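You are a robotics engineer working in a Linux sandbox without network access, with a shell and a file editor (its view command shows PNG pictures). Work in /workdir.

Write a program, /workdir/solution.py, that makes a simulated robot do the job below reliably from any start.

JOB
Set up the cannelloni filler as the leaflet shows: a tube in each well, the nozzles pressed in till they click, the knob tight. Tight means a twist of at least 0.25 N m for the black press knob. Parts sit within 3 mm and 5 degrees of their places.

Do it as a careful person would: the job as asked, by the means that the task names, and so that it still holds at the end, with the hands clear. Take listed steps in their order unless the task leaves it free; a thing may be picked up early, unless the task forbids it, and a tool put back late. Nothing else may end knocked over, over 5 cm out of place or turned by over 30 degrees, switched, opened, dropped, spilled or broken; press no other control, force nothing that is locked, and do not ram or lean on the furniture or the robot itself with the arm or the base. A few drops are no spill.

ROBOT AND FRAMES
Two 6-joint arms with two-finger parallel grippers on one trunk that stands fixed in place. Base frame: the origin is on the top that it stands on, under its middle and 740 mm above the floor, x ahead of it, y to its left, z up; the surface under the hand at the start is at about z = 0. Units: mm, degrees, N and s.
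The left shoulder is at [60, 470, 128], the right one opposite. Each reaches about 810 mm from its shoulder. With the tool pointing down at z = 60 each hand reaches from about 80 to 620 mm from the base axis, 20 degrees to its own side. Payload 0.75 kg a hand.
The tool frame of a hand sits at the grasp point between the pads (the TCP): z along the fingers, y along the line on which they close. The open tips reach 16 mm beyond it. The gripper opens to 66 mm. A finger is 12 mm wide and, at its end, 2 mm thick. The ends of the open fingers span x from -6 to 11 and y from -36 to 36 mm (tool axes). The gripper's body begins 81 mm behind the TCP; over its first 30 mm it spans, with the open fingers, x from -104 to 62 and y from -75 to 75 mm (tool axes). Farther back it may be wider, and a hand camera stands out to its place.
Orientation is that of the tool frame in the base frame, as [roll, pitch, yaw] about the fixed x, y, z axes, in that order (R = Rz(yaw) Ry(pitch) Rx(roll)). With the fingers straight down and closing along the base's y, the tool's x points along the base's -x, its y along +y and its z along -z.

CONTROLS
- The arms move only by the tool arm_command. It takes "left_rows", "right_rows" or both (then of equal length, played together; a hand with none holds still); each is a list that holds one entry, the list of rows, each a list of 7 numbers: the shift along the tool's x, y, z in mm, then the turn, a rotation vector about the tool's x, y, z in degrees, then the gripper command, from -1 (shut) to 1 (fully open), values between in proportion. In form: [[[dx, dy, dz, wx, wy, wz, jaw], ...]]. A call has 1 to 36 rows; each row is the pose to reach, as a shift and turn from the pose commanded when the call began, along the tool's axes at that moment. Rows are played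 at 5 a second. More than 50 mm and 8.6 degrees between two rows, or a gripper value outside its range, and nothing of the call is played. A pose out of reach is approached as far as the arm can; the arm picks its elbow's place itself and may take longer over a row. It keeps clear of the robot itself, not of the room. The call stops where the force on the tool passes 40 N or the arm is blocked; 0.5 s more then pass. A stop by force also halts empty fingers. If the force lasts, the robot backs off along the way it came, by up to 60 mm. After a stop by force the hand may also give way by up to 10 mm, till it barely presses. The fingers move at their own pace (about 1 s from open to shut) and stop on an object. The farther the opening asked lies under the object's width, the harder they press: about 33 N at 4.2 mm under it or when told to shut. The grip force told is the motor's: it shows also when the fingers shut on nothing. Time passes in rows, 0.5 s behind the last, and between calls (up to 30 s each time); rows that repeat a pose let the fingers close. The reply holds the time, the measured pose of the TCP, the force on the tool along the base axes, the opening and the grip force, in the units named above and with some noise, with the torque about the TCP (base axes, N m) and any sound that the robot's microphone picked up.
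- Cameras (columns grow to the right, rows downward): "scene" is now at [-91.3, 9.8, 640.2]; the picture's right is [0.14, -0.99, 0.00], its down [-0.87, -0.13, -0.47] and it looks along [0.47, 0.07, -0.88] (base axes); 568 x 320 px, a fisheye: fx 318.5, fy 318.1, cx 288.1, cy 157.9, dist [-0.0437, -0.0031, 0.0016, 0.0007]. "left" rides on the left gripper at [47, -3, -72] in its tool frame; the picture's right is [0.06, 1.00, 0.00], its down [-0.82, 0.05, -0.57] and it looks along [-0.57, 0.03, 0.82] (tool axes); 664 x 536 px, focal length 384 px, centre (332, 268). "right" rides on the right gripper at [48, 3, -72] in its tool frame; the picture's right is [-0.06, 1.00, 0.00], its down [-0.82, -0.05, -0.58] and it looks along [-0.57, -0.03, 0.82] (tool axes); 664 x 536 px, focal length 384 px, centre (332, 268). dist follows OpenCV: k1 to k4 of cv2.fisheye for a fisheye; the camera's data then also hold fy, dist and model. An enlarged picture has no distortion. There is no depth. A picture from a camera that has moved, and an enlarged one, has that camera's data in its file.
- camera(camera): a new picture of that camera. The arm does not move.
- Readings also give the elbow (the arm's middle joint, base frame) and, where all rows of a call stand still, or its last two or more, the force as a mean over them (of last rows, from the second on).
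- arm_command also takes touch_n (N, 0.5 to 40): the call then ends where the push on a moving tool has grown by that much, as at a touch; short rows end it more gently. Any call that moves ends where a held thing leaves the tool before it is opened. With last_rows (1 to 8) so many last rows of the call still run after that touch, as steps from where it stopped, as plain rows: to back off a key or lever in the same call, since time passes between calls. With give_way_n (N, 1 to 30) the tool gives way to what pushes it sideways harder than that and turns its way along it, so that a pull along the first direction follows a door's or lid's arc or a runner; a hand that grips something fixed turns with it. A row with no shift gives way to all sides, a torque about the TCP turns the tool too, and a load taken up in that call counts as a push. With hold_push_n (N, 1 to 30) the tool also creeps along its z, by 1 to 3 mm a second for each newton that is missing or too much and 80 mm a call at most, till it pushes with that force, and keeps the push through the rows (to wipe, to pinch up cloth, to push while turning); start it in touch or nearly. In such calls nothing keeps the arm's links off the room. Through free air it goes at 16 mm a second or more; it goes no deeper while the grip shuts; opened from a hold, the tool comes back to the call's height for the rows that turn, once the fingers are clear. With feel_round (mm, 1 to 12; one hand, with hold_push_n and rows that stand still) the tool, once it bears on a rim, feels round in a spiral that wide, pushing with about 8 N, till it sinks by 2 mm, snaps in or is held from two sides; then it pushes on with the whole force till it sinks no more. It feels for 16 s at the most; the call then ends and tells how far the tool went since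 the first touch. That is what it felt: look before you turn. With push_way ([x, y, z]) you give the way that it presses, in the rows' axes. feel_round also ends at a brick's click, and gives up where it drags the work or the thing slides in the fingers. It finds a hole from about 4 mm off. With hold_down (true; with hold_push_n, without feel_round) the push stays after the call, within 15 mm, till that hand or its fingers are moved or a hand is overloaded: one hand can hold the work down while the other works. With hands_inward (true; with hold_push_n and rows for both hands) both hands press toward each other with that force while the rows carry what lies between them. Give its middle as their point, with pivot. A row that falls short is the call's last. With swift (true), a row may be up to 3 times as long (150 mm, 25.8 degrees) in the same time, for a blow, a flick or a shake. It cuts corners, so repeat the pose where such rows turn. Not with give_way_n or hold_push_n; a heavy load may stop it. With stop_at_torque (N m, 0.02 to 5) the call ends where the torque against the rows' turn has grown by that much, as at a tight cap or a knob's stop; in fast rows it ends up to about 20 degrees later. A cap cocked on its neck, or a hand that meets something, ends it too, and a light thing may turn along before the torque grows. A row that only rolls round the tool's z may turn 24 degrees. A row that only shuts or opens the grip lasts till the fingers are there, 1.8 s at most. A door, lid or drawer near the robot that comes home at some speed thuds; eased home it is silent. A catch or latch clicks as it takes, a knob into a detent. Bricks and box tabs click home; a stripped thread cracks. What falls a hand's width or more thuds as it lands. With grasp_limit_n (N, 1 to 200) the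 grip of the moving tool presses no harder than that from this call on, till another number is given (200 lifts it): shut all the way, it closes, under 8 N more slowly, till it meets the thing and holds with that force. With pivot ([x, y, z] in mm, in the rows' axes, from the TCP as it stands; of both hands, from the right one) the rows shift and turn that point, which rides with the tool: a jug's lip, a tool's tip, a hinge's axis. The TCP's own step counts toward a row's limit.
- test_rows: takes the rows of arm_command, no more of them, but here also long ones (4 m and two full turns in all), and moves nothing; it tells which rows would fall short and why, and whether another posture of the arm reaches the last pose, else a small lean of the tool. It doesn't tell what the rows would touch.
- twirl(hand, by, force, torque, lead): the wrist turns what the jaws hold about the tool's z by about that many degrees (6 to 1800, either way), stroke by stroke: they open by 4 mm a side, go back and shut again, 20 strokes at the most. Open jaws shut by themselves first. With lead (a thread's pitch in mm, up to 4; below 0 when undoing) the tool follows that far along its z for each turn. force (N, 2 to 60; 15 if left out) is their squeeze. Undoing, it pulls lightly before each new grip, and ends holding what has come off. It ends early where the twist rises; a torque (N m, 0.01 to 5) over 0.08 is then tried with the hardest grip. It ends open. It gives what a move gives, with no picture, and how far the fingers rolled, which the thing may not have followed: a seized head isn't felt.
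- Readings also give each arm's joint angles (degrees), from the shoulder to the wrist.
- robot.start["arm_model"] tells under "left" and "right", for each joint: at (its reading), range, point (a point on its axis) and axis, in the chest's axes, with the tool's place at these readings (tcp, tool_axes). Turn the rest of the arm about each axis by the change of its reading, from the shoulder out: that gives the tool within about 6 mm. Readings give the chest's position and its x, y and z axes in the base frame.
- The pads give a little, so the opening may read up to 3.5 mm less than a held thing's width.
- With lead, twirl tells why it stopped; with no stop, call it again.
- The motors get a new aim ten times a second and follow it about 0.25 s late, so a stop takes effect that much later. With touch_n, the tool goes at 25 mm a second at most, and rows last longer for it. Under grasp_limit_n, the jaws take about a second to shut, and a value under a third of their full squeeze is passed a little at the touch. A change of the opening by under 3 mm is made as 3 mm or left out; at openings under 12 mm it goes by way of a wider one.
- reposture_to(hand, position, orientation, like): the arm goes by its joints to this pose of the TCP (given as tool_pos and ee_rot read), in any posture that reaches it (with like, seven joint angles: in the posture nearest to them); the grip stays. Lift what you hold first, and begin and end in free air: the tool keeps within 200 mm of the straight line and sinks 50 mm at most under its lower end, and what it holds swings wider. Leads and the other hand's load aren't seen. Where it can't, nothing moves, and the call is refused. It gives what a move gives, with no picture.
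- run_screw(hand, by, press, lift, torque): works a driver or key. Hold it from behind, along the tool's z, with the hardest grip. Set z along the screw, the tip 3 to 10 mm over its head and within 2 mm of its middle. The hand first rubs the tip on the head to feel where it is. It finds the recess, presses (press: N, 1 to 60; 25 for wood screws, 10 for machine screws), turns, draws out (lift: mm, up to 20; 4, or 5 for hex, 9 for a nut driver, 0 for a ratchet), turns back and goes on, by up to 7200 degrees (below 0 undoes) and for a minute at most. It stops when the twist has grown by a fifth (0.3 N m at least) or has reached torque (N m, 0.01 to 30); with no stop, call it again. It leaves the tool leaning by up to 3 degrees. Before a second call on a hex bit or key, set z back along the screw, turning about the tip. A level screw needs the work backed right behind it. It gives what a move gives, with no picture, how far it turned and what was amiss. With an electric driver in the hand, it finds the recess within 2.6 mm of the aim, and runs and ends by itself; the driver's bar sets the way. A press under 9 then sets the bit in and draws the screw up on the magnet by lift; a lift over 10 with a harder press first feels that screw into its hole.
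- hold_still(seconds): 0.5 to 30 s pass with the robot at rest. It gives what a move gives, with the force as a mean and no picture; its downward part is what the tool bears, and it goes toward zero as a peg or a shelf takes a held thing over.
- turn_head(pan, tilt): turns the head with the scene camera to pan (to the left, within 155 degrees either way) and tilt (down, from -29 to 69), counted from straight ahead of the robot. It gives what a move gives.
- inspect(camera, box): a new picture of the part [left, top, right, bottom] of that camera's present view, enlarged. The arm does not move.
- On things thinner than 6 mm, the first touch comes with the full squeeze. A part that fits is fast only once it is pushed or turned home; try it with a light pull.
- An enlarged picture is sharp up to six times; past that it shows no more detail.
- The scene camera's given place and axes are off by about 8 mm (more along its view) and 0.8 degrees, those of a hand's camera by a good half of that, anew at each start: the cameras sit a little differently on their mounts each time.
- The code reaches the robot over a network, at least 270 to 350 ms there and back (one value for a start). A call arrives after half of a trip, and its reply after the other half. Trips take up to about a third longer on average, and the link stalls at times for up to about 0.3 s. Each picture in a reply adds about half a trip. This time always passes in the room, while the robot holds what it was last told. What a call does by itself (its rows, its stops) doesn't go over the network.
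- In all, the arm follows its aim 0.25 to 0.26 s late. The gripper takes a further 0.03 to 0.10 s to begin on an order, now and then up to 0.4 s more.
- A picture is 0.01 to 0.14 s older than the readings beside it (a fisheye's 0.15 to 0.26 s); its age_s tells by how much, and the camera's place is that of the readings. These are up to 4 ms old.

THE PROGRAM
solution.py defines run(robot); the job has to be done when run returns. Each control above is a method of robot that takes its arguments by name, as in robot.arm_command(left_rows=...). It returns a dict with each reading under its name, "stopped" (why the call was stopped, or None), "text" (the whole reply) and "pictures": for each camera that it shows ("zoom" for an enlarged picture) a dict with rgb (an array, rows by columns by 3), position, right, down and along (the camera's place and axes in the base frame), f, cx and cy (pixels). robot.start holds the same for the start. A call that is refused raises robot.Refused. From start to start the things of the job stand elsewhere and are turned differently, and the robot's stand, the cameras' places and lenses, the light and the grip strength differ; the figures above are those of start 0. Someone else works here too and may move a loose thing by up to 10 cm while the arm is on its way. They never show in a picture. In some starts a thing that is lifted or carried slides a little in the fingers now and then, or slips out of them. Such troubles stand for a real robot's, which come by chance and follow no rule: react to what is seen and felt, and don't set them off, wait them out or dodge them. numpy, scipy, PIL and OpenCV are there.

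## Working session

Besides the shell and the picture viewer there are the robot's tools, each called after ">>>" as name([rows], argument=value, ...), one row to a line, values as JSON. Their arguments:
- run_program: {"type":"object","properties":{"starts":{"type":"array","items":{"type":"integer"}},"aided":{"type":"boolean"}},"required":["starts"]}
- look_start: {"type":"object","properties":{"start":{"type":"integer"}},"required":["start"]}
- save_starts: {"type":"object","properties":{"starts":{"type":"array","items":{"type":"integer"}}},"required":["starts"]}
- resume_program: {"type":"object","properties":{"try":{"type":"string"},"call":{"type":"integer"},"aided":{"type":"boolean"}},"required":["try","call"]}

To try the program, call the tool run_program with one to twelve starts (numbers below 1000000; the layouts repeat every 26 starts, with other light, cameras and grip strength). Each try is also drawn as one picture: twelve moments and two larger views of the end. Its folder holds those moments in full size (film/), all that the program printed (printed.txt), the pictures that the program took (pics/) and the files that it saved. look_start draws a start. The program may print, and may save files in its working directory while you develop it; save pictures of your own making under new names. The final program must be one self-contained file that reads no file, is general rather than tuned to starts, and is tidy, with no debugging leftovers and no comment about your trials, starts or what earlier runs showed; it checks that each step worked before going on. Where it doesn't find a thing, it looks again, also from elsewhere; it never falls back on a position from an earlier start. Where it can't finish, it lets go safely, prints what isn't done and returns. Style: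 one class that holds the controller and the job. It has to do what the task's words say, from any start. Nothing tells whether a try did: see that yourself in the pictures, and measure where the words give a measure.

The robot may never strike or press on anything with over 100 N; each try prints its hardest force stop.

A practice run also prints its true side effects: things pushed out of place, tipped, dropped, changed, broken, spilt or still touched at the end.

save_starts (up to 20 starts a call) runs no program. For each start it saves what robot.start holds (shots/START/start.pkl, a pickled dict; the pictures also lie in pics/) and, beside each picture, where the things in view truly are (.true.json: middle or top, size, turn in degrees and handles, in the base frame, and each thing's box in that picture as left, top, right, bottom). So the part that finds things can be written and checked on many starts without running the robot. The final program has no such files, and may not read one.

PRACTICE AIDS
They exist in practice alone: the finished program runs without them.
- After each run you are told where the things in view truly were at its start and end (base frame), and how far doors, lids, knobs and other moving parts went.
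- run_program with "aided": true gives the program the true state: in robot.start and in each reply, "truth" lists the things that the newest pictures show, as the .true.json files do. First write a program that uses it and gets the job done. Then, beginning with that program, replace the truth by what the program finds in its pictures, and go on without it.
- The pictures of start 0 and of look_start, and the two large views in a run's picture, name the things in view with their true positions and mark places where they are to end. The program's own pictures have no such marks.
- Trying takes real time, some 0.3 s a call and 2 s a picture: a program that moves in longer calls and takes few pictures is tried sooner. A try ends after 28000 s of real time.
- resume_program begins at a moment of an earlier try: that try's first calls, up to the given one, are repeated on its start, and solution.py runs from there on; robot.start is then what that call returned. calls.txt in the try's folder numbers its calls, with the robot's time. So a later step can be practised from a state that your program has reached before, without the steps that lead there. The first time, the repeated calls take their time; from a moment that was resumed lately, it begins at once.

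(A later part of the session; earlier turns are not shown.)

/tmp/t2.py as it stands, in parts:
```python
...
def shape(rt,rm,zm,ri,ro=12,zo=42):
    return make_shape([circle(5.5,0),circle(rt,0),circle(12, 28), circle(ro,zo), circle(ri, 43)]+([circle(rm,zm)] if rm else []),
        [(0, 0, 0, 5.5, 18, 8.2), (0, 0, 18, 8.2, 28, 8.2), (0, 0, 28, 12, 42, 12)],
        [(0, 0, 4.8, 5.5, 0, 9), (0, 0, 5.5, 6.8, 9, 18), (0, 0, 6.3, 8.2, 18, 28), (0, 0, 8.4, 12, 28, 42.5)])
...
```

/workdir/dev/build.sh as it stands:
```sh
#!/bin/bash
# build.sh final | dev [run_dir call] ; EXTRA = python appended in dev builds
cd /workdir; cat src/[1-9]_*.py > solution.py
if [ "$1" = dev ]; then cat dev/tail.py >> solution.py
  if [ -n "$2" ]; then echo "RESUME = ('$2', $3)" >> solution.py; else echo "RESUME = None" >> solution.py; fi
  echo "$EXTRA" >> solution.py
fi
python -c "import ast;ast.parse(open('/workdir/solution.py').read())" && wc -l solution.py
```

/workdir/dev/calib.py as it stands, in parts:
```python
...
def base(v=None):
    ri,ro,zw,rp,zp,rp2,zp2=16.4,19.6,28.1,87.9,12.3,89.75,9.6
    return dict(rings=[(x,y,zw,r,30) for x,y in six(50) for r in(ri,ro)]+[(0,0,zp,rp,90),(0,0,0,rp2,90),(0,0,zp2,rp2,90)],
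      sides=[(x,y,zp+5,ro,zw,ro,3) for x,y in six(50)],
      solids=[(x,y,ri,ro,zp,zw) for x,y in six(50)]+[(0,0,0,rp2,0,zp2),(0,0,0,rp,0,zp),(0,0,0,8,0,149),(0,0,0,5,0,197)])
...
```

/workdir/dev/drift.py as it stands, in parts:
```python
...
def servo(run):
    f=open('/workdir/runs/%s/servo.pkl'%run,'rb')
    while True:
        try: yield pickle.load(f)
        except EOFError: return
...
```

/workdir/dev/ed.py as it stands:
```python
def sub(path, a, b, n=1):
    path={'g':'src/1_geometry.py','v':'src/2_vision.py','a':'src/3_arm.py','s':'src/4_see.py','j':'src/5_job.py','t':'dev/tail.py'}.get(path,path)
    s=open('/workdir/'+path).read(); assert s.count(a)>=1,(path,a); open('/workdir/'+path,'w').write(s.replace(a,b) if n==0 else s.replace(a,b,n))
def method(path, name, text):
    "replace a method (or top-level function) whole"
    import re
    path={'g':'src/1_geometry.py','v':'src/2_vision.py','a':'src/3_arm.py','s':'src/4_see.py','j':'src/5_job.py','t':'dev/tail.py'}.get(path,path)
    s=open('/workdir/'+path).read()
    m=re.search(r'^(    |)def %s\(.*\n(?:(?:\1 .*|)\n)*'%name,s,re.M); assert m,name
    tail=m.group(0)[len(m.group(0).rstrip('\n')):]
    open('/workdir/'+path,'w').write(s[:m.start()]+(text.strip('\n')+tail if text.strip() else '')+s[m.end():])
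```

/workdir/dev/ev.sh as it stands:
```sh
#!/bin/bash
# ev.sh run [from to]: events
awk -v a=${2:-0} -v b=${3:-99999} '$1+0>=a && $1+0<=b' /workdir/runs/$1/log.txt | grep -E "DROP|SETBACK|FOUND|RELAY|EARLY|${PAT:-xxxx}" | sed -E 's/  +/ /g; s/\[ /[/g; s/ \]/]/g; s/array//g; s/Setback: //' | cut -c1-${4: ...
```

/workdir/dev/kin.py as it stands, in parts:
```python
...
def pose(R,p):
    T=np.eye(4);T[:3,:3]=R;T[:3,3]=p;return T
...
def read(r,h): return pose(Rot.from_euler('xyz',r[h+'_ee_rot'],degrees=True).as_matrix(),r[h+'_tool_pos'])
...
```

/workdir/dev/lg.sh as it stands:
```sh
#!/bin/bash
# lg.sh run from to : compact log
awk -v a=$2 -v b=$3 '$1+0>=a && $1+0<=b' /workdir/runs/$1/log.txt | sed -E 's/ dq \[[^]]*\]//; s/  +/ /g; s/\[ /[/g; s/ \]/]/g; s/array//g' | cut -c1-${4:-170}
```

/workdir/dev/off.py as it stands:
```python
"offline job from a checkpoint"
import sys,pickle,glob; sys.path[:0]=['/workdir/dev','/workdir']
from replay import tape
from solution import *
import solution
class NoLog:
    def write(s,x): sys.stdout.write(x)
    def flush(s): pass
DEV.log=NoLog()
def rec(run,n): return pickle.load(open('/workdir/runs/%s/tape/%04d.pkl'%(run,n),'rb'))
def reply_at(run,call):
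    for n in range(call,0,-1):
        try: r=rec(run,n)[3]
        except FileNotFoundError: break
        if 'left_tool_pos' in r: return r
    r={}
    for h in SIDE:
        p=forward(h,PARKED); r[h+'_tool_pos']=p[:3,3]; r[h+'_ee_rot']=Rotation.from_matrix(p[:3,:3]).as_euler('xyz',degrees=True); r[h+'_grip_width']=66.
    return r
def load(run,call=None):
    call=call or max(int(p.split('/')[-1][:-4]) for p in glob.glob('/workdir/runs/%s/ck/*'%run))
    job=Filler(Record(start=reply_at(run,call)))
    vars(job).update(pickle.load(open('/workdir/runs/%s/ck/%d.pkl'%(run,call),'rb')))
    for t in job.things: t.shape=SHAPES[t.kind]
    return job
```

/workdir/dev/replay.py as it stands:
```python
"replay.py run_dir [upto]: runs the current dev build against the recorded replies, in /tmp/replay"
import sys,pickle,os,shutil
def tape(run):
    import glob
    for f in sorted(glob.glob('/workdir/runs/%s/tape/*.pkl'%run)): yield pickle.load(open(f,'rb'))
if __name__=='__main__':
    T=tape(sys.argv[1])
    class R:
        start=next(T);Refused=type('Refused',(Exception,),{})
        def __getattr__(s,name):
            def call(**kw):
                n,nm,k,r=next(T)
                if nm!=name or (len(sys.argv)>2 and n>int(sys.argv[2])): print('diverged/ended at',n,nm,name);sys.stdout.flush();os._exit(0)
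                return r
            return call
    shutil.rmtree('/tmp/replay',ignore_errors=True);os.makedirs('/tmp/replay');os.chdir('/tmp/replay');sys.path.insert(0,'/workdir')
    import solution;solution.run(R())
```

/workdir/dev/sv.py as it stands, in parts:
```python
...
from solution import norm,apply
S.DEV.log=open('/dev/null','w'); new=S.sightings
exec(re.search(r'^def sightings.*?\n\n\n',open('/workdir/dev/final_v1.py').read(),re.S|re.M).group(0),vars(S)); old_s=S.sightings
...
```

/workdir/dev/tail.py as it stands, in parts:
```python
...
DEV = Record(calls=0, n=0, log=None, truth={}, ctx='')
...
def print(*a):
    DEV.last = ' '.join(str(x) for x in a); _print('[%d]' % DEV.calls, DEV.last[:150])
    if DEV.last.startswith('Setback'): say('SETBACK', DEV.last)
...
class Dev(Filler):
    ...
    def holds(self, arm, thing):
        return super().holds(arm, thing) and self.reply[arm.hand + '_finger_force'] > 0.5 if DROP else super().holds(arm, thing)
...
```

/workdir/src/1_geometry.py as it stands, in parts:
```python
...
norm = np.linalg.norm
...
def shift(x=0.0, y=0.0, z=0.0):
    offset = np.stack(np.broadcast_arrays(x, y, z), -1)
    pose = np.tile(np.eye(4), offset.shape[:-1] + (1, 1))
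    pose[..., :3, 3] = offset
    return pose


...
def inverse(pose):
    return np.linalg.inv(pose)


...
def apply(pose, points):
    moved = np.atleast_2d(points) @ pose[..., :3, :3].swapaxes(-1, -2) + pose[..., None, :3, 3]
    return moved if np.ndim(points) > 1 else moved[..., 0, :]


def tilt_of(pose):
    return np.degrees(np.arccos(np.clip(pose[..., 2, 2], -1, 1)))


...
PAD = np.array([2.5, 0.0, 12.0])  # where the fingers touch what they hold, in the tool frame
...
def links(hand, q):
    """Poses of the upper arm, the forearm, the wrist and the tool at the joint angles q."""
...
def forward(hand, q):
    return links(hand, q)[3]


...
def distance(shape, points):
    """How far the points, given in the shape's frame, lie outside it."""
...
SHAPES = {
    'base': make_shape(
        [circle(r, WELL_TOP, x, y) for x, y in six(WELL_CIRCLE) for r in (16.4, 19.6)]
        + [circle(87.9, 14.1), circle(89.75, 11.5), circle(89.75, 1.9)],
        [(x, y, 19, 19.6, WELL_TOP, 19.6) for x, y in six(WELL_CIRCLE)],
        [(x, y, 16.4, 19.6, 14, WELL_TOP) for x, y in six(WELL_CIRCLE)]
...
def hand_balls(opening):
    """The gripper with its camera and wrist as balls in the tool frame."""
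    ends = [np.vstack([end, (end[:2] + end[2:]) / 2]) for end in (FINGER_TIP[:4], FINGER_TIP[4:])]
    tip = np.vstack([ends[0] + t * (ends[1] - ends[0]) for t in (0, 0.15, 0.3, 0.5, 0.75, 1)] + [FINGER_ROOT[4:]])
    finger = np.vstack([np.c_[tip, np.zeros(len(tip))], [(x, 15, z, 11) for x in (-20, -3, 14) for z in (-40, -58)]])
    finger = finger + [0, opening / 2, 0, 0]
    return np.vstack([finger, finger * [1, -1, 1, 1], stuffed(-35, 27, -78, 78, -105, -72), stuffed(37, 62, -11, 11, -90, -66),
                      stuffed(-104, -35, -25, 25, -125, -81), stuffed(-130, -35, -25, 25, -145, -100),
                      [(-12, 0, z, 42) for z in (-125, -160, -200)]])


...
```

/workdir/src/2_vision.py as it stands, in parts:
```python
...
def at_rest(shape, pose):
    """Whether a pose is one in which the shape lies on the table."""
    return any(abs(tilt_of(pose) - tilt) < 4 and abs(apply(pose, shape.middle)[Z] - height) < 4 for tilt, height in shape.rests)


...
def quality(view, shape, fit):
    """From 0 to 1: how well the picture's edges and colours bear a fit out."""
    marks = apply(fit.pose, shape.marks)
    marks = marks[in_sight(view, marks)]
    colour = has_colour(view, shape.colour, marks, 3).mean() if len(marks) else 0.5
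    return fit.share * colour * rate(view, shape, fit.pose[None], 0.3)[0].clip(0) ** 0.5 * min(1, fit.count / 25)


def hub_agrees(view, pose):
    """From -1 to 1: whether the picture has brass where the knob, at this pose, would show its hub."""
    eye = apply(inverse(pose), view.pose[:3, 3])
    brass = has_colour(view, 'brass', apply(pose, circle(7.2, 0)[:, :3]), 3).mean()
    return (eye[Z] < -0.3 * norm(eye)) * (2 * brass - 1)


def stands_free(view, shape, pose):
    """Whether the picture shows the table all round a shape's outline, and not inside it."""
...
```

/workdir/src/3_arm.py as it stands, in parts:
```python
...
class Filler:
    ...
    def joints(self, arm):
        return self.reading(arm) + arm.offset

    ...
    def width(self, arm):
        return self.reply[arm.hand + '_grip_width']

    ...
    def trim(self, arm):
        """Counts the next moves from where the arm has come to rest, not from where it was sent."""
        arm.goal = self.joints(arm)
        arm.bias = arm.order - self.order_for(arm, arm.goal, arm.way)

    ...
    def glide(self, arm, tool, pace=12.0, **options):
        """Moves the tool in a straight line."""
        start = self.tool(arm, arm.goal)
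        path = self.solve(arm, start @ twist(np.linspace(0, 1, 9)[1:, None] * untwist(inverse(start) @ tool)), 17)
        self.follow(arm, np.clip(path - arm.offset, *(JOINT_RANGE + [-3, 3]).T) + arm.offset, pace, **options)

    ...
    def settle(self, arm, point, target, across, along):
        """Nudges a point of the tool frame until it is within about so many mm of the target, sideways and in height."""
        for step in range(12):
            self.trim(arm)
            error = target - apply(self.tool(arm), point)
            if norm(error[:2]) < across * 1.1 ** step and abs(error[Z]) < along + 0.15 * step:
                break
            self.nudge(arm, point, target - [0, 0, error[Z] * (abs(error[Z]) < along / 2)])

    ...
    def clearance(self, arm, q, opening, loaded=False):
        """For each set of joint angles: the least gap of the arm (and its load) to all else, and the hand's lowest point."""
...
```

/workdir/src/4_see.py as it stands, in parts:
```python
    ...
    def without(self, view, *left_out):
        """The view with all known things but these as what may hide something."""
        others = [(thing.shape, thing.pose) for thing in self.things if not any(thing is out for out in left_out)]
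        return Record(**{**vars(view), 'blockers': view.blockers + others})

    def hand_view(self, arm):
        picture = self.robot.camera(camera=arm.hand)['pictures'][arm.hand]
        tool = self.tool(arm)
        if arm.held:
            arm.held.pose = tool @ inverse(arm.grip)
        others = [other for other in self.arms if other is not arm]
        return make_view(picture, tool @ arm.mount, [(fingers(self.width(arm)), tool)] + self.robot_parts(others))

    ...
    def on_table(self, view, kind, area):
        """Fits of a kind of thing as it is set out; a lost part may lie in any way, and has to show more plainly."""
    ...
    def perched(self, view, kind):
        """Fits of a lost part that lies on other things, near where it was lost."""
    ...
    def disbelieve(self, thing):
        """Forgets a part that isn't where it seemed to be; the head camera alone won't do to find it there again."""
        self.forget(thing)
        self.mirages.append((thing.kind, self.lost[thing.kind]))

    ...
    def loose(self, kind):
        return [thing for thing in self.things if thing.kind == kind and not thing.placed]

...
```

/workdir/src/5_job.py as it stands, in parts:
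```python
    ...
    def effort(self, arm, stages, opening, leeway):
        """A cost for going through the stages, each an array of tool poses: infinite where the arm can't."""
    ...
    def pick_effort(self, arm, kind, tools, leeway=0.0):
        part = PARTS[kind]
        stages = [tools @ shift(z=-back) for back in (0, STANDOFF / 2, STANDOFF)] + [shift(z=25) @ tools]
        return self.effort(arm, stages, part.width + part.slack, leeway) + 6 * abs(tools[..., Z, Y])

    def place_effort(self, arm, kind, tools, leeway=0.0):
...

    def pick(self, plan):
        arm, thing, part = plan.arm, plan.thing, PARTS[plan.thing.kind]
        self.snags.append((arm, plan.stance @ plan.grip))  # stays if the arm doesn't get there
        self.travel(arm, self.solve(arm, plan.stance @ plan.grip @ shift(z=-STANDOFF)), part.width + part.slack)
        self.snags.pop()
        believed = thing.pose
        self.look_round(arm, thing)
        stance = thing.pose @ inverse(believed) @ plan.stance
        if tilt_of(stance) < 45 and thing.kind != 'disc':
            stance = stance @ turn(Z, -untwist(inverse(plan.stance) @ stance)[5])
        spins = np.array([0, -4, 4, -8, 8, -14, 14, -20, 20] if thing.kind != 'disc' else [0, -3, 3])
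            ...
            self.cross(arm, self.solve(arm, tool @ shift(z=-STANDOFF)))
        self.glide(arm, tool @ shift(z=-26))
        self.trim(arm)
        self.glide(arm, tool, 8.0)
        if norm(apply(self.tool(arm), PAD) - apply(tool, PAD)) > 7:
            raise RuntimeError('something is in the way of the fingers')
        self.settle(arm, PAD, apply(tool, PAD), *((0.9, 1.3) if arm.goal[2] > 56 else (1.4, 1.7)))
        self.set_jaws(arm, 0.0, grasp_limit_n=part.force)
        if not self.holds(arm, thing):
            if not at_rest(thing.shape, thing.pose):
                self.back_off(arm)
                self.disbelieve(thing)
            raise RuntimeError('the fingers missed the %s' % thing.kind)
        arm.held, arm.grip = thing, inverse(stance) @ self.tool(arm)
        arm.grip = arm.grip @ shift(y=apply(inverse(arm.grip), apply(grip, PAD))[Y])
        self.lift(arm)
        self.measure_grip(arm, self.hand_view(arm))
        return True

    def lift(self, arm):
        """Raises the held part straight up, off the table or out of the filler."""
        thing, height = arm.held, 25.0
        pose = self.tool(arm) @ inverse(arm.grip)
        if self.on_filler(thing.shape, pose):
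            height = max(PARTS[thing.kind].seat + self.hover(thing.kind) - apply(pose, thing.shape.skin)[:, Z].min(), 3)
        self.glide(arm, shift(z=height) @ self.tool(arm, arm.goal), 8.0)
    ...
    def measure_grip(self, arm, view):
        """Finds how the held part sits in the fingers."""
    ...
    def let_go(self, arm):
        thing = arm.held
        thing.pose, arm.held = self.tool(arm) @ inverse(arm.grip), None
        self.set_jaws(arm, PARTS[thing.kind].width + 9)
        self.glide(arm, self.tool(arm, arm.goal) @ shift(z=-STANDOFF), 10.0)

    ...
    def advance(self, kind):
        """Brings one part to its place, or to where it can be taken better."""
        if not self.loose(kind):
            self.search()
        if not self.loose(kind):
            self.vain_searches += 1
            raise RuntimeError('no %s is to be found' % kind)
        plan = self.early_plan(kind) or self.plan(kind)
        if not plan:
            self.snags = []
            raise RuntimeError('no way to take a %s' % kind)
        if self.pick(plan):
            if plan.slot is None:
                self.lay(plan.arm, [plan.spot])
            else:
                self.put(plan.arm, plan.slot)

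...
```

```bash
cd /workdir && bash dev/ev.sh 040_start133 460 520 200; grep TRUTH runs/040_start133/log.txt | tail -4 | cut -c1-200; echo; bash dev/ev.sh 040_start137 450 560 200;  grep TRUTH runs/040_start137/log.txt | tail -2 | cut -c1-200; echo; bash dev/ev.sh 040_start131 320 440 200; grep TRUTH runs/040_start131/log.txt | head -4 | cut -c1-200; bash dev/lg.sh 040_start131 428 436 200; bash dev/lg.sh 040_start131 321 328 200; bash dev/lg.sh 040_start139 134 145 200
```

```text
462 DROP knob row 2
464 SETBACK the right arm was stopped: let go for a test.
476 FOUND knob [351.7 -55.8 156.4] tilt 179 search 9s
476 PLAN knob 0.4s ('right', ([351.8, -55.7, 165.9]), 'tilt 135', 'cost 6.9', 'RELAY', ([140. , -9.4, 22.4]))
478 SETBACK the knob is not where it was.
489 FOUND knob [348.5 -53. 165.5] tilt 175 search 6s
489 PLAN knob 0.5s ('right', ([348.4, -53.8, 175.]), 'tilt 135', 'cost 6.5', 'RELAY', ([146.6, -6.6, 22.4]))
499 SETBACK something is in the way of the fingers.
511 FOUND knob [317.5 -276.9 19.3] tilt 90 search 7s
511 SETBACK no way to take a knob.
515 SETBACK no way to take a knob.
518 SETBACK no way to take a knob.
521 TRUTH dis[331 -88 125] t0
524 TRUTH dis[331 -88 125] t0
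527 TRUTH dis[331 -88 125] t0
530 TRUTH dis[331 -88 125] t0

452 DROP knob row 7
454 SETBACK the right arm was stopped: let go for a test.
534 SETBACK no knob is to be found.
554 FOUND knob [396.5 -147.8 17.7] tilt 142 search 7s
554 SETBACK no way to take a knob.
558 SETBACK no way to take a knob.
573 TRUTH
576 TRUTH

327 SETBACK the fingers missed the barrel.
332 FOUND barrel [333.8 -539.1 27.8] tilt 1 survey 4s
383 DROP knob row 12
385 SETBACK the right arm was stopped: let go for a test.
394 FOUND knob [515.8 -92.7 9.4] tilt 180 search 4s
394 PLAN knob 0.5s ('left', ([515.7, -92.7, 18.9]), 'tilt 135', 'cost 8.1', 'RELAY', ([146.6, 6.6, 22.4]))
413 FOUND knob [139.8 5.5 19.2] tilt 90 survey 5s
413 PLAN knob 2.6s ('right', ([146.6, 12.1, 19.2]), 'tilt 54', 'cost 13.4', 'RELAY', ([110., -120., 0.]))
436 SETBACK the right arm was stopped: stopped in row 5 (right hand): the held thing left the tool; the commanded pose is now the measured one.
332 TRUTH bar[ 341 -537   28] t0
394 TRUTH bar[326 -90 145] t0
413 TRUTH bar[326 -90 145] t0
478 TRUTH bar[327 -90 145] t0
428 travel/cross r 34 pad [122.1 -125.1 55.9] err [-0.4 1.2 1.1] F [0.8 0.1 3.5] w 56.0 0.1
429 fit refit knob share 0.86 n 95 [0.9 -1.3 -2.5 0.4 0. 0.8]
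429 fit refit knob share 0.64 n 86 [0.9 -1.3 2.1 -0. 0.5 0.7]
430 pick/glide r 4 pad [120. -125.5 33.5] err [1.6 -0.7 -0.6] F [0.8 1.4 3.] w 56.0 0.1
431 pick/glide r 6 pad [111.1 -120.3 9.2] err [-0.3 0.4 -0.3] F [1. 1.5 3.1] w 56.0 0.1
432 pick/set_jaws r 3 pad [111.1 -119.7 8.8] err [0. 0.5 -0.4] F [1.6 2.6 3.9] w 37.6 30.5
433 lift/glide r 6 pad [110.1 -121.5 33.4] err [-1.1 -1.2 -0.8] F [-0.1 -0.4 -5.7] w 37.6 30.1
434 fit measure_grip knob share 0.29 n 30 [0.9 -0.1 -0.8 0.3 0. 0.]
434 fit measure_grip knob share 0.97 n 89 [-3.1 -0.1 12.8 0.1 -6.7 -0.2]
436 TEXT arm_command stopped in row 5 (right hand): the held thing left the tool; the commanded pose is now the measured one heard: thud | stopped in row 5 (right hand): the held thing left the tool; 
436 travel/cross r 43 pad [235.2 -97.6 220.3] err [0. 0. 0.] F [0.2 -0.7 0.4] w 0.0 24.4
436 SETBACK Setback: the right arm was stopped: stopped in row 5 (right hand): the held thing left the tool; the commanded pose is now the measured one.
436 RECOVER Setback: the right arm was stopped: stopped in row 5 (right hand): the held thing left the tool; the commanded pose is now the measured one.
321 fit check nozzle share 0.96 n 45 [2.2 -0.3 -0.6 0.2 -0. -0.]
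321 fit measure_disc disc share 0.96 n 305 [0.9 1.2 -0.1 0.3 0. 0.6]
321 ADVANCE barrel cpu 61 wall 899
321 PLAN barrel 0.2s ('right', ([295. , -600.8, 0.2]), 'tilt 10', 'cost 8.1', 'slot', ([0., 0., 8.]))
322 travel/cross r 23 pad [355.6 -561.4 86.3] err [2.5 1.1 -0.1] F [6.5 -2.1 0.2] w 26.4 0.0
323 fit refit barrel share 0.93 n 86 [5.4 0.8 0.7 -0.1 -0.6 0.2]
324 pick/glide r 4 pad [355.4 -559. 70.] err [-0.7 0.1 1.1] F [1.2 -0.2 2.4] w 26.4 0.0
325 pick/glide r 6 pad [352.3 -556.7 43.] err [-1. -1.1 -0.2] F [0.6 -1. 2.8] w 26.4 0.1
326 settle/nudge r 3 pad [353.4 -555.8 42.6] err [0.1 -0.2 -0.4] F [-3.4 1.7 -0.5] w 26.4 0.2
327 pick/set_jaws r 3 pad [353.3 -555.9 42.6] err [-0.1 -0. -0.] F [-2.9 0.5 -0.4] w 0.0 22.2
327 SETBACK Setback: the fingers missed the barrel.
327 RECOVER Setback: the fingers missed the barrel.
328 back_off/glide r 7 pad [357.6 -562.3 87.3] err [-0.4 -0.5 0.4] F [-0.2 0.8 -3.8] w 0.0 21.6
134 fit measure_grip tube share 0.88 n 67 [-0.6 -0.1 1.3 -0.1 0. -0.1]
135 travel/cross l 34 pad [233.4 -63.8 122.1] err [1.6 -0.8 1.4] F [-0.3 10.6 -1.8] w 26.7 4.2
136 fit measure_grip tube share 0.82 n 62 [-0.1 0. 0.2 0.1 -0. 0.]
136 fit measure_anchor base share 0.95 n 236 [0.1 -0.2 -0.5 -0.2 -0.1 -0.1]
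137 put/glide l 9 pad [231.5 -62.7 110.2] err [-0.2 0.2 -1.2] F [-0.8 1.2 1.8] w 26.7 4.1
138 settle/nudge l 8 pad [231.6 -63.4 109.5] err [-0.6 -0.2 -0.7] F [-2. 13. -2.2] w 26.7 4.4
139 lower/nudge l 10 pad [232.2 -65.4 98.9] err [-0.1 -1.1 0.6] F [-1. 14.1 -2.3] w 26.7 3.8
140 lower/nudge l 10 pad [231.8 -66.5 90.8] err [-0.6 -1.3 2.] F [-0.6 5.4 0.5] w 26.7 4.5
141 fit measure_grip tube share 0.81 n 42 [-0.1 0.1 0.1 0. -0. 0.]
142 let_go/set_jaws l 3 pad [232. -66.8 90.8] err [-0.4 -1.6 2.] F [0.8 3.6 0.6] w 37.0 0.1
143 let_go/glide l 15 pad [211.1 -71.7 123.2] err [0.3 0.9 -4.3] F [-0.9 5.1 -0.9] w 37.0 0.0
144 fit check tube share 0.64 n 64 [0.2 1.7 0. 0.7 0. -0.]
144 fit check tube share 0.97 n 93 [8.2 -3.2 0.7 -1.7 -1.3 0.]
144 SETBACK Setback: the tube is not in its place.
144 RECOVER Setback: the tube is not in its place.
145 park/cross l 34 pad [378.8 426. 289.2] err [0.5 -0.8 0.3] F [6.5 -0.1 4.9] w 37.0 0.0
```

```bash
cd /workdir && cat > /tmp/a.py <<'E'
import sys; sys.path.insert(0,'/workdir/dev')
from off import *
import builtins; P=builtins.print
run='040_start132'; cks=sorted(int(p.split('/')[-1][:-4]) for p in glob.glob('/workdir/runs/%s/ck/*'%run)); c=max(x for x in cks if x<=245); job=load(run,c); arm=job.arms[0]
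P(c,arm.offset,arm.stand,[(t.kind,apply(t.pose,t.shape.middle).round()) for t in job.things if t.kind in('base','disc','block','nozzle')])
for n in (245,247,248,250,254,255,259,260,261):
    job.reply=reply_at(run,n); q=job.joints(arm)
    L=[shift(*arm.stand)@l for l in links('left',q)]
    P(n,job.reply['left_joint angles'],'clear',job.clearance(arm,q[None],38)[0],'wrist',L[2][:3,3],'toolx',L[3][:3,0].round(2),'toolz',L[3][:3,2].round(2))
    balls=hand_balls(38); pts=apply(L[3],balls[:,:3]); fp=apply(L[1],[(0,0,z) for z in range(60,300,40)])
    P('   ',[(t.kind,(distance(t.shape,apply(inverse(t.pose),pts))-balls[:,3]).min().round(1),balls[(distance(t.shape,apply(inverse(t.pose),pts))-balls[:,3]).argmin()]) for t in job.things if t.kind in('base','disc')])
E
python /tmp/a.py; ls runs/040_start132/pics | grep -E '^(24[0-9]|26[0-9])'; grep -n "PLAN" runs/040_start132/log.txt | sed -n 9,14p | cut -c1-200
```

```text
242 [ 0.6  0.1 -0.2 -1.1 -2.4  3. ] [-0.  -0.7  0.5] [('base', array([331.,   9.,  20.])), ('block', array([ 271., -192.,   18.])), ('nozzle', array([ 103., -194.,   10.])), ('nozzle', array([330., -41., 112.])), ('nozzle', array([ 158., -115.,   11.])), ('nozzle', array([163.,  63.,  11.])), ('nozzle', array([374., -16., 112.])), ('nozzle', array([112.,   9.,  10.])), ('disc', array([331.,   9., 125.]))]
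245 [65.0, 44.2, 0.0, 62.0, 31.6, 99.3, -130.6] clear [6.6] wrist [283.3 -22.7 218.2] toolx [ 0.8 -0.1 -0.6] toolz [-0.6  0.1 -0.8]
    [('base', np.float64(22.9), array([ -12.,    0., -200.,   42.])), ('disc', np.float64(6.6), array([ 37., -11., -90.,   0.]))]
247 [66.1, 42.6, 0.0, 68.1, 32.5, 94.1, -130.9] clear [5.3] wrist [269.4 -15.3 202.5] toolx [ 0.8 -0.1 -0.6] toolz [-0.6  0.1 -0.8]
    [('base', np.float64(28.1), array([ -12.,    0., -200.,   42.])), ('disc', np.float64(5.3), array([ -12.,    0., -125.,   42.]))]
248 [67.6, 42.4, 0.0, 72.8, 33.5, 89.5, -132.0] clear [5.6] wrist [253.3 -11.6 181.6] toolx [ 0.8 -0.1 -0.6] toolz [-0.6  0.1 -0.8]
    [('base', np.float64(32.8), array([ 62., -11., -66.,   0.])), ('disc', np.float64(5.6), array([ -12.,    0., -160.,   42.]))]
250 [67.4, 41.9, 0.0, 73.3, 33.5, 88.8, -132.2] clear [6.4] wrist [253.9  -9.5 183.9] toolx [ 0.8 -0.1 -0.6] toolz [-0.6  0.1 -0.8]
    [('base', np.float64(33.3), array([ 62., -11., -66.,   0.])), ('disc', np.float64(6.4), array([ -12.,    0., -160.,   42.]))]
254 [67.5, 42.3, 0.0, 73.3, 33.7, 89.1, -132.3] clear [4.8] wrist [253.2 -10.3 180.4] toolx [ 0.8 -0.1 -0.6] toolz [-0.6  0.1 -0.8]
    [('base', np.float64(32.3), array([ 62., -11., -66.,   0.])), ('disc', np.float64(4.8), array([ -12.,    0., -160.,   42.]))]
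255 [67.5, 42.1, 0.0, 73.6, 33.8, 89.0, -132.3] clear [5.3] wrist [252.8  -9.5 180.7] toolx [ 0.8 -0.1 -0.6] toolz [-0.6  0.1 -0.8]
    [('base', np.float64(32.7), array([ 62., -11., -66.,   0.])), ('disc', np.float64(5.3), array([ -12.,    0., -160.,   42.]))]
259 [67.5, 42.2, 0.0, 73.5, 33.9, 89.1, -132.4] clear [5.1] wrist [253.1  -9.5 180.6] toolx [ 0.8 -0.1 -0.6] toolz [-0.6  0.1 -0.8]
    [('base', np.float64(33.0), array([ 62., -11., -66.,   0.])), ('disc', np.float64(5.1), array([ -12.,    0., -160.,   42.]))]
260 [67.5, 42.1, 0.0, 73.5, 33.9, 89.1, -132.1] clear [5.4] wrist [253.1  -9.6 181.2] toolx [ 0.8 -0.1 -0.6] toolz [-0.6  0.1 -0.8]
    [('base', np.float64(33.1), array([ 62., -11., -66.,   0.])), ('disc', np.float64(5.4), array([ -12.,    0., -160.,   42.]))]
261 [64.6, 40.2, 0.0, 72.7, 33.4, 92.1, -130.2] clear [-0.2] wrist [276.1   0.9 202. ] toolx [ 0.8 -0.1 -0.6] toolz [-0.6  0.1 -0.8]
    [('base', np.float64(18.3), array([ -12.,    0., -200.,   42.])), ('disc', np.float64(-0.2), array([ -12.,    0., -125.,   42.]))]
243_right.json
243_right.png
246_right.json
246_right.png
265_right.json
265_right.png
267_right.json
267_right.png
224:181 PLAN disc 0.1s ('left', array([559.2, 237.4,  -0.5]), 'tilt 30', 'cost 9.8', 'slot', array([  0.,   0., 110.]))
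244:199 PLAN nozzle 0.4s ('right', array([218.4, -53.2,   5.4]), 'tilt 33', 'cost 7.2', 'slot', array([ 50.,   0., -20.]))
272:220 PLAN nozzle 0.3s ('right', array([477.3, -96.2,   5.4]), 'tilt 45', 'cost 7.9', 'slot', array([ 25. ,  43.3, -20. ]))
300:242 PLAN nozzle 0.3s ('left', array([91.8, 13.2,  5.5]), 'tilt 39', 'cost 8.1', 'slot', array([-50.,   0., -20.]))
379:305 PLAN nozzle 0.2s ('left', array([169.2,  46.1,   5. ]), 'tilt 52', 'cost 8.4', 'slot', array([-25. ,  43.3, -20. ]))
409:330 PLAN nozzle 0.1s ('right', array([ 173.7, -101.2,    6.4]), 'tilt 45', 'cost 10.7', 'slot', array([ 25. , -43.3, -20. ]))
```

```bash
cd /workdir && cat > dev/windup.py <<'E'
import sys; sys.path.insert(0,'/workdir/dev')
from off import *
import builtins; P=builtins.print
out=[]
for f in sorted(glob.glob('/workdir/runs/0[34]*/servo.pkl')):
    R=[]; fh=open(f,'rb')
    while 1:
        try: R.append(pickle.load(fh))
        except EOFError: break
    i=0
    while i<len(R):
        if R[i]['who'][0]=='settle':
            j=i
            while j+1<len(R) and R[j+1]['who'][0]=='settle': j+=1
            h=R[i]['hand']; p=lambda q:apply(forward(h,q),PAD)
            w=max(norm((p(R[k]['order'])-p(R[k]['read']))-(p(R[i-1]['order'])-p(R[i-1]['read']))) for k in range(i,j+1))
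            out.append((w,norm(p(R[j]['order'])-p(R[i]['before'])),j-i+1,f.split('/')[-2],R[i]['call'],R[i]['held'],R[j]['read'][2].round()))
            i=j
        i+=1
a=np.array([o[:3] for o in out]); P(len(a),np.percentile(a,[50,90,99,99.7],axis=0))
for o in sorted(out,reverse=True)[:20]: P('%.1f %.1f'%o[:2],*o[2:])
E
python dev/windup.py
cat > dev/slides.py <<'E'
import glob,re,numpy as np
n=0
for f in sorted(glob.glob('/workdir/runs/0[2-9]*/log.txt')):
    L=open(f).read().split('\n'); best={}
    for i,l in enumerate(L):
        m=re.match(r'\s*(\d+)\s+fit measure_grip (\w+) share ([\d.]+) n \d+ \[(.*)\]',l)
        if m:
            c=int(m[1]); v=np.array(m[4].split(),float)
            if c not in best or float(m[3])>best[c][0]: best[c]=(float(m[3]),m[2],v,i)
    n+=len(best)
    for c,(s,k,v,i) in best.items():
        if s>.5 and (np.linalg.norm(v[:3])>5 or np.linalg.norm(v[3:])>9):
            nxt=next((l for l in L[i:] if 'SETBACK' in l or 'let_go' in l),''); prev=next(l for l in L[i::-1] if ' pad ' in l)
            print(f.split('/')[-2],c,k,s,v,prev.split()[1],'->',re.sub(r'pad.*','',nxt)[:40],nxt[-75:-45] if 'SETB' in nxt else '')
print(n)
E
python dev/slides.py | cut -c1-200 | tail -70
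```

```text
1159 [[ 9.   6.8  2. ]
 [17.4 16.3  4. ]
 [21.9 23.4  7. ]
 [24.7 25.5  8. ]]
26.0 24.7 11 040_start132 249 None 74.0
25.5 29.2 4 040_start137 143 tube 58.0
25.1 22.2 3 040_start131 82 tube 61.0
24.9 22.2 2 031_start81 353 None 33.0
24.5 19.2 3 034_start105 86 tube 62.0
24.1 23.9 2 040_start131 399 None 44.0
23.7 25.7 3 040_start140 82 tube 59.0
23.6 19.0 6 031_start85 137 tube 58.0
23.5 18.6 3 031_start83 97 tube 58.0
22.9 30.2 3 040_start141 41 None 50.0
22.7 4.8 12 038_start43 42 None 42.0
22.0 26.2 2 038_start23 42 None 51.0
21.7 24.1 2 040_start141 110 tube 57.0
21.7 22.9 3 040_start133 107 tube 55.0
21.7 19.0 3 031_start81 109 tube 55.0
21.7 24.6 1 031_start79 85 tube 57.0
21.6 7.4 5 040_start140 121 tube 74.0
21.3 5.6 4 034_start105 221 nozzle 45.0
21.3 19.7 3 040_start133 155 None 57.0
21.2 3.1 4 040_start136 131 tube 56.0
023_start1 107 tube 0.9 [-3.4  0.1  5.7 -0.   0.4 -0. ] travel/cross -> 120 let_go/set_jaws l 3  
023_start12 642 barrel 0.87 [-2.7  0.1  4.4 -1.1  0.9 -1.1] lift/glide -> 657 let_go/set_jaws r 3  
023_start2 159 tube 0.8 [-0.7  0.3  4.5 -0.8 15.1 -0.3] lower/nudge -> 160 let_go/set_jaws l 3  
024_start29 286 sleeve 0.96 [-2.2  0.3  7.2 -5.5  0.  -4.8] lift/glide -> 307 let_go/set_jaws r 3  
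024_start29 296 sleeve 0.97 [ 12.3  -0.5 -14.3   3.7  -2.7   3.3] put/glide -> 307 let_go/set_jaws r 3  
025_start35 50 tube 0.81 [-2.4 -0.5  3.4  1.4 -9.1  1.1] lower/nudge ->  51 let_go/set_jaws r 3  
026_start60 137 tube 0.79 [-2.2  0.6  5.1 -1.9 -5.1 -1.1] lower/nudge -> 138 let_go/set_jaws l 3  
026_start62 92 tube 0.65 [-2.   0.9  3.7 -4.5  8.7 -2.1] lower/nudge ->  93 let_go/set_jaws l 3  
031_start78 403 barrel 0.85 [-1.8  0.1  6.9  0.2  0.4 -0.2] put/glide -> 413 let_go/set_jaws r 3  
031_start79 80 tube 0.9 [-11.3   0.   20.4   0.   -0.1   0. ] lift/glide ->  89 let_go/set_jaws l 3  
031_start88 396 knob 0.83 [-0.9  0.1 -0.  -6.2 -2.7  8.9] travel/cross -> 403 let_go/set_jaws r 3  
034_start105 82 tube 0.99 [-7.1  0.  11.6 -0.2 -0.8 -0.1] lift/glide ->  92 let_go/set_jaws l 3  
034_start106 134 tube 0.81 [ 1.1 -1.7  0.   6.9  5.   3.6] lower/nudge -> 135 let_go/set_jaws l 3  
034_start108 72 tube 0.72 [ 2.  -1.1  0.3  5.3  9.9  2.2] lower/nudge ->  73 let_go/set_jaws l 3  
034_start108 152 tube 0.79 [-2.4  0.6  5.6 -1.3 -4.9 -0.9] lower/nudge -> 153 let_go/set_jaws l 3  
037_start16 53 tube 0.79 [-8.5  0.4 10.5  0.2 -9.5 -0. ] lower/nudge ->  54 let_go/set_jaws l 3  
037_start21 382 barrel 0.97 [-4.9 -1.6 20.   0.4 -0.1 -1. ] lift/glide -> 383 SETBACK Setback: the right arm was s : the held thing left the tool
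037_start25 192 disc 0.92 [-2.6  0.   4.7 -0.2 -0.2  0.7] travel/cross -> 199 let_go/set_jaws l 3  
038_start16 137 tube 0.83 [-3.1  0.4  4.  -1.2 -9.3 -1.2] lower/nudge -> 138 let_go/set_jaws l 3  
038_start43 370 nozzle 0.85 [-1.6 -0.1  4.9  0.   3.7 -0.1] travel/cross -> 387 let_go/set_jaws l 3  
038_start48 89 tube 0.76 [-2.8 -0.3  3.   0.9 -9.6  0.9] lower/nudge ->  90 let_go/set_jaws r 3  
038_start48 106 tube 0.85 [ 0.8  1.8 -0.2 -8.   2.9 -3.4] lower/nudge -> 107 let_go/set_jaws r 3  
038_start51 45 tube 1.0 [-5.9 -0.2 11.9 -0.1 -0.6 -0.1] lift/glide ->  53 let_go/set_jaws l 3  
040_start130 464 knob 0.62 [-4.3  1.8  3.2 -1.6 -1.4 -1.4] lift/glide -> 467 SETBACK Setback: the knob slipped ou 
040_start131 61 tube 0.96 [-4.9 -0.1  9.5  0.1 -0.7  0. ] lift/glide ->  68 let_go/set_jaws r 3  
040_start131 434 knob 0.97 [-3.1 -0.1 12.8  0.1 -6.7 -0.2] lift/glide -> 436 SETBACK Setback: the right arm was s : the held thing left the tool
040_start133 199 disc 0.86 [-0.9  0.  -5.1  1.3 -2.6 -1.9] put/glide -> 206 let_go/set_jaws l 3  
040_start135 123 tube 0.8 [-2.8  0.7  4.5 -1.6 -7.9 -1.5] lower/nudge -> 124 let_go/set_jaws l 3  
4207
```

```bash
cd /workdir && python - <<'E'
import sys; sys.path.insert(0,'dev')
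from ed import *
sub('g',"[(-12, 0, z, 42) for z in (-125, -160, -200)]])","[(-12, 0, z, 42) for z in (-125, -160, -200)], [(0, 0, z, 37) for z in (-140, -160, -180)]])")
sub('a',"for step in range(12):\n            self.trim(arm)","for step in range(8):\n            self.trim(arm)")
sub('j',"""        return self.effort(arm, stages, part.width + part.slack, leeway) + 6 * abs(tools[..., Z, Y])
""","""        cost = self.effort(arm, stages, part.width + part.slack, leeway) + 6 * abs(tools[..., Z, Y])
        fine = np.isfinite(cost)
        cost[fine] += np.where(self.catches(part, tools[fine]), np.inf, 0)
        return cost

    def catches(self, part, tools):
        \"\"\"For each pose of the tool: whether the fingers, in closing on the part, would catch a piece of the filler.\"\"\"
        ways = np.arange(part.width / 2 + 1.5, (part.width + part.slack) / 2, 2)
        points = apply(tools, [(PAD[X], side * way, z) for way in ways for side in (-1, 1) for z in (14, 0, -20)])
        gaps = [distance(thing.shape, apply(inverse(thing.pose), points.reshape(-1, 3))) for thing in self.things if thing.placed]
        return np.reshape(gaps, (len(gaps), *points.shape[:2])).min((0, 2), initial=1) < 0
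""")
sub('j',"""        if not self.holds(arm, thing):
            if not at_rest""","""        if not self.holds(arm, thing) or self.width(arm) > part.width + 2.5:
            if not at_rest""")
sub('j',"""        self.measure_grip(arm, self.hand_view(arm))
        return True

    def lift""","""        self.measure_grip(arm, self.hand_view(arm))
        if norm(apply(arm.grip - grip, PAD)) < 9 or not at_rest(thing.shape, stance):
            return True
        self.glide(arm, stance @ arm.grip, 5.0)  # it has slid to the fingers' ends, and is put back to be taken anew
        self.let_go(arm)
        thing.pose = stance
        return False

    def lift""")
sub('j',"""    def pick(self, plan):
""","""    def pick(self, plan):
        \"\"\"Takes up a part, and tells whether the plan still holds.\"\"\"
""")
sub('j',"""            self.snags = []
            raise""","""            self.snags = []
            for thing in self.loose(kind) if kind in self.lost else []:
                self.disbelieve(thing)
            raise""")
E
grep -n "at_rest" src/*.py | head -20; bash dev/build.sh dev
cat > dev/edgeon.py <<'E'
import sys,os; sys.path.insert(0,'/workdir/dev')
from off import *
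import builtins; P=builtins.print
os.chdir('/tmp/w'); DEV.log=open('/dev/null','w'); shape=SHAPES['knob']
for run,calls in (('040_start130',(443,478,481)),('040_start141',(505,)),('040_start133',(511,))):
    job=load(run); job.things=[t for t in job.things if t.kind!='knob']; job.lost['knob']=job.base.pose[:3,3]+[0,-60,0]
    for n in calls:
        _,name,kw,r=rec(run,n); job.reply=reply_at(run,n); job.robot.camera=lambda camera:r; v=job.hand_view(next(a for a in job.arms if a.hand==kw['camera']))
        for tag,fits in (('table',job.on_table(job.without(v),'knob',job.table)),('perch',job.perched(job.without(v),'knob'))):
            for f in fits:
                if f.quality>.42:
                    e=apply(inverse(f.pose),v.pose[:3,3])-shape.middle
                    P(run,n,tag,apply(f.pose,shape.middle).round(),'t%.0f q%.2f n%d cos %.2f'%(tilt_of(f.pose),f.quality,f.count,e[2]/norm(e)),stands_free(v,shape,f.pose),'hub %.1f'%hub_agrees(v,f.pose))
E
python dev/edgeon.py
```

```text
src/2_vision.py:155:def at_rest(shape, pose):
src/4_see.py:39:        others = [(thing.shape, thing.pose) for thing in self.things if thing.shape is shape or at_rest(shape, pose)]
src/4_see.py:122:        rise, lean = (1.5, 0.4) if at_rest(thing.shape, thing.pose) else (spread, spread)
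src/5_job.py:19:        return norm((apply(pose, shape.middle) - self.base.pose[:3, 3])[:2]) < 100 and not at_rest(shape, pose)
src/5_job.py:145:            if at_rest(thing.shape, spot):
src/5_job.py:235:            if not at_rest(thing.shape, thing.pose):
src/5_job.py:243:        if norm(apply(arm.grip - grip, PAD)) < 9 or not at_rest(thing.shape, stance):
src/5_job.py:436:        if not at_rest(thing.shape, spot):
2003 solution.py
040_start130 443 table [ 161. -472.   19.] t90 q0.44 n68 cos -0.07 False hub -0.0
040_start130 443 table [ 311. -208.   19.] t90 q0.43 n36 cos -0.18 False hub -0.0
040_start130 443 table [ 311. -149.   19.] t90 q0.53 n40 cos -0.20 False hub -0.0
040_start130 443 perch [284.  36. 155.] t178 q0.68 n104 cos -0.95 False hub 1.0
040_start130 443 perch [283.  35. 152.] t2 q0.55 n72 cos 0.94 False hub -0.0
040_start130 443 perch [283.  35. 158.] t179 q0.54 n115 cos -0.94 False hub 1.0
040_start130 443 perch [ 221. -139.   57.] t77 q0.70 n36 cos 0.02 False hub -0.0
040_start130 478 table [370.  20.  19.] t90 q0.48 n33 cos 0.08 False hub 0.0
040_start130 478 table [ 310. -235.   19.] t90 q0.45 n93 cos 0.03 False hub 0.0
040_start130 478 perch [397.  20. 140.] t44 q0.55 n73 cos 0.04 False hub -0.0
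040_start130 478 perch [246.  49. 171.] t74 q0.47 n107 cos -0.02 False hub -0.0
040_start130 478 perch [257.  54. 187.] t101 q0.46 n96 cos 0.04 False hub -0.0
040_start130 478 perch [258.  50. 185.] t81 q0.46 n99 cos -0.01 False hub -0.0
040_start130 478 perch [248.  54. 170.] t100 q0.50 n107 cos 0.03 False hub -0.0
040_start130 481 table [295. -22.  19.] t90 q0.70 n21 cos 0.00 False hub -0.0
040_start130 481 table [95. -9. 19.] t90 q0.57 n94 cos 0.42 False hub -0.0
040_start130 481 perch [ 305. -165.   58.] t118 q0.92 n63 cos 0.04 False hub -0.0
040_start130 481 perch [ 314. -171.   41.] t118 q0.68 n43 cos 0.04 False hub -0.0
040_start141 505 table [155. 436.  10.] t0 q0.47 n32 cos 0.53 False hub -0.0
040_start141 505 perch [ 323. -135.  149.] t1 q0.50 n71 cos 0.95 False hub 0.0
040_start141 505 perch [ 324. -284.   50.] t79 q0.58 n113 cos 0.02 False hub -0.0
040_start141 505 perch [ 324. -311.   49.] t79 q0.58 n112 cos 0.02 False hub -0.0
040_start141 505 perch [ 374. -170.  145.] t79 q0.50 n92 cos 0.04 False hub -0.0
040_start141 505 perch [ 324. -135.  155.] t179 q0.56 n88 cos -0.93 False hub 1.0
040_start141 505 perch [ 325. -262.   51.] t79 q0.61 n116 cos 0.03 False hub -0.0
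040_start141 505 perch [ 326. -246.   56.] t78 q0.61 n117 cos 0.03 False hub -0.0
040_start133 511 table [ 311. -275.   19.] t90 q0.72 n41 cos -0.01 False hub -0.0
040_start133 511 table [ 317. -277.   19.] t90 q0.76 n108 cos -0.01 False hub -0.0
040_start133 511 table [ 311. -288.   19.] t90 q0.70 n40 cos -0.05 False hub -0.0
040_start133 511 table [ 317. -287.   19.] t90 q0.64 n48 cos 0.06 False hub -0.0
040_start133 511 table [ 315. -258.   19.] t90 q0.59 n70 cos -0.00 False hub -0.0
040_start133 511 table [ 309. -257.   19.] t90 q0.85 n76 cos 0.02 False hub -0.0
040_start133 511 table [ 311. -307.   19.] t90 q0.59 n30 cos -0.15 False hub -0.0
040_start133 511 table [ 316. -308.   19.] t90 q0.50 n35 cos 0.15 False hub -0.0
040_start133 511 perch [ 316. -273.   46.] t94 q0.62 n104 cos 0.01 False hub -0.0
040_start133 511 perch [ 313. -246.   53.] t89 q0.44 n112 cos -0.00 False hub -0.0
040_start133 511 perch [ 316. -282.   53.] t93 q0.52 n80 cos 0.01 False hub -0.0
040_start133 511 perch [ 316. -283.   35.] t92 q0.64 n80 cos 0.03 False hub -0.0
```

```bash
cd /workdir && python - <<'E'
import sys; sys.path.insert(0,'dev')
from ed import *
sub('v',"""    marks = apply(fit.pose, shape.marks)
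    marks = marks[in_sight""","""    eye = apply(inverse(fit.pose), view.pose[:3, 3]) - shape.middle
    if shape is SHAPES['knob'] and abs(eye[Z]) < 0.27 * norm(eye) and not stands_free(view, shape, fit.pose):
        return 0.0  # edge-on, it matches any dark strip
    marks = apply(fit.pose, shape.marks)
    marks = marks[in_sight""")
E
bash dev/build.sh dev; python dev/t50b.py | cut -c1-170 | head -6; for r in 130 141 133 131 132; do echo $r $(ls runs/040_start$r/ck | sort -n | sed 's/.pkl//' | tr '\n' ' '); done; bash dev/build.sh dev 040_start141 486
```

```text
2006 solution.py
453 [375.9 -93.8  19.2] share 0.81 n 110 colour 0.83 rate 0.38 q 0.00 False hub 0.00 -0.00 | found ['[376. -90.  19.] t90 0.64 0.00', '[375. -94.  19.] t90 0.82 0.67']
455 [375.3 -95.2  17.7] share 1.00 n 114 colour 1.00 rate 0.57 q 0.76 False hub -0.00 -1.00 | found ['[375. -94.  19.] t90 0.99 0.74', '[375. -89.  19.] t90 0.69 0.46', '
458 [374.1 -92.1  17.8] share 0.98 n 134 colour 0.92 rate 0.60 q 0.69 True hub 1.00 -0.00 | found ['[375. -88.  19.] t90 0.87 0.81', '[374. -93.  19.] t90 0.98 0.94', '[3
498 [374.2 -92.9  19.6] share 0.93 n 129 colour 1.00 rate 0.40 q 0.59 True hub 0.00 -0.00 | found ['[370. -87.  19.] t90 0.71 0.00']
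510 [375.3 -89.8  18.8] share 0.96 n 129 colour 1.00 rate 0.56 q 0.71 True hub 1.00 -0.00 | found ['[376. -85.  19.] t90 0.84 0.85', '[376. -90.  19.] t90 0.95 0.96', '[3
515 [376.4 -94.3  19.4] share 0.91 n 119 colour 0.92 rate 0.43 q 0.54 False hub -0.00 -0.00 | found ['[377. -89.  19.] t90 0.74 0.41']
130 0 37 56 76 95 124 148 164 187 216 239 264 284 310 339 354 380 402 421 443 456 481 491 507 526
141 0 35 60 78 97 117 135 155 181 211 238 260 286 300 330 347 373 391 414 440 461 486 505 520 544
133 0 36 57 74 94 115 133 149 174 181 208 231 253 272 288 319 334 370 387 405 427 449 476 489 511 515 518 521 524 527 530
131 0 36 53 70 90 109 129 145 167 188 208 235 256 277 299 321 332 355 373 394 413 427 478 561 644 727
132 0 36 55 74 93 114 132 150 174 181 199 220 242 305 330 352 365 387 408 427 442 460
2006 solution.py
```

>>> resume_program(try="040_start141", call=486, aided=true)

```text
start 141: the program ran to its end; ended at 1609 s after 195 calls; force stops 0; side effects: none; picture: runs/041_start141/film.png
truly, at the start (base frame, mm): cannelloni tube middle [395.0, 92.0, 45.0], turned 134.0 degrees; cannelloni tube middle [248.0, 336.0, 45.0], turned -177.0 degrees; cannelloni tube middle [84.0, 318.0, 45.0], turned -72.0 degrees; cannelloni tube middle [335.0, 344.0, 45.0], turned -42.0 degrees; cannelloni tube middle [262.0, 159.0, 45.0], turned -154.0 degrees; cannelloni tube middle [71.0, 165.0, 45.0], turned 177.0 degrees; black spacer sleeve middle [128.0, 194.0, 48.0], turned -10.0 degrees; white nozzle disc middle [458.0, 248.0, 15.0], turned -2.0 degrees; clear barrel middle [242.0, -520.0, 28.0], turned 111.0 degrees; blue piston middle [406.0, -271.0, 20.0], turned -97.0 degrees; red nozzle middle [360.0, -488.0, 10.0], turned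 -173.0 degrees; red nozzle middle [467.0, -112.0, 10.0], turned -52.0 degrees; red nozzle middle [95.0, -285.0, 10.0], turned 81.0 degrees; red nozzle middle [135.0, -47.0, 10.0], turned 155.0 degrees; red nozzle middle [420.0, -557.0, 10.0], turned -115.0 degrees; red nozzle middle [574.0, -361.0, 10.0], turned -32.0 degrees
truly, at the end (base frame, mm): cannelloni tube middle [281.0, -65.0, 59.0], turned -128.0 degrees; cannelloni tube middle [324.0, -41.0, 59.0], turned 62.0 degrees; cannelloni tube middle [281.0, -116.0, 59.0], turned 30.0 degrees; white nozzle disc middle [325.0, -90.0, 125.0], turned -91.0 degrees; clear barrel middle [325.0, -91.0, 145.0], turned -11.0 degrees; blue piston middle [325.0, -90.0, 160.0], turned -118.0 degrees; red nozzle middle [282.0, -64.0, 111.0], turned 144.0 degrees; red nozzle middle [281.0, -114.0, 111.0], turned -36.0 degrees; black press knob middle [325.0, -90.0, 189.0], turned -30.0 degrees; nozzle block middle [265.0, -290.0, 17.0], turned -90.0 degrees; filler foot middle [325.0, -90.0, 99.0], turned -90.0 degrees
[488] Setback: the knob is not where it was.
[509] Setback: the knob is not where it was.
[681] The filler is set up.
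[681] placed 17 cpu 90 wall 930
```

```bash
cd /workdir && bash dev/build.sh dev 040_start131 427
```

```text
2006 solution.py
```

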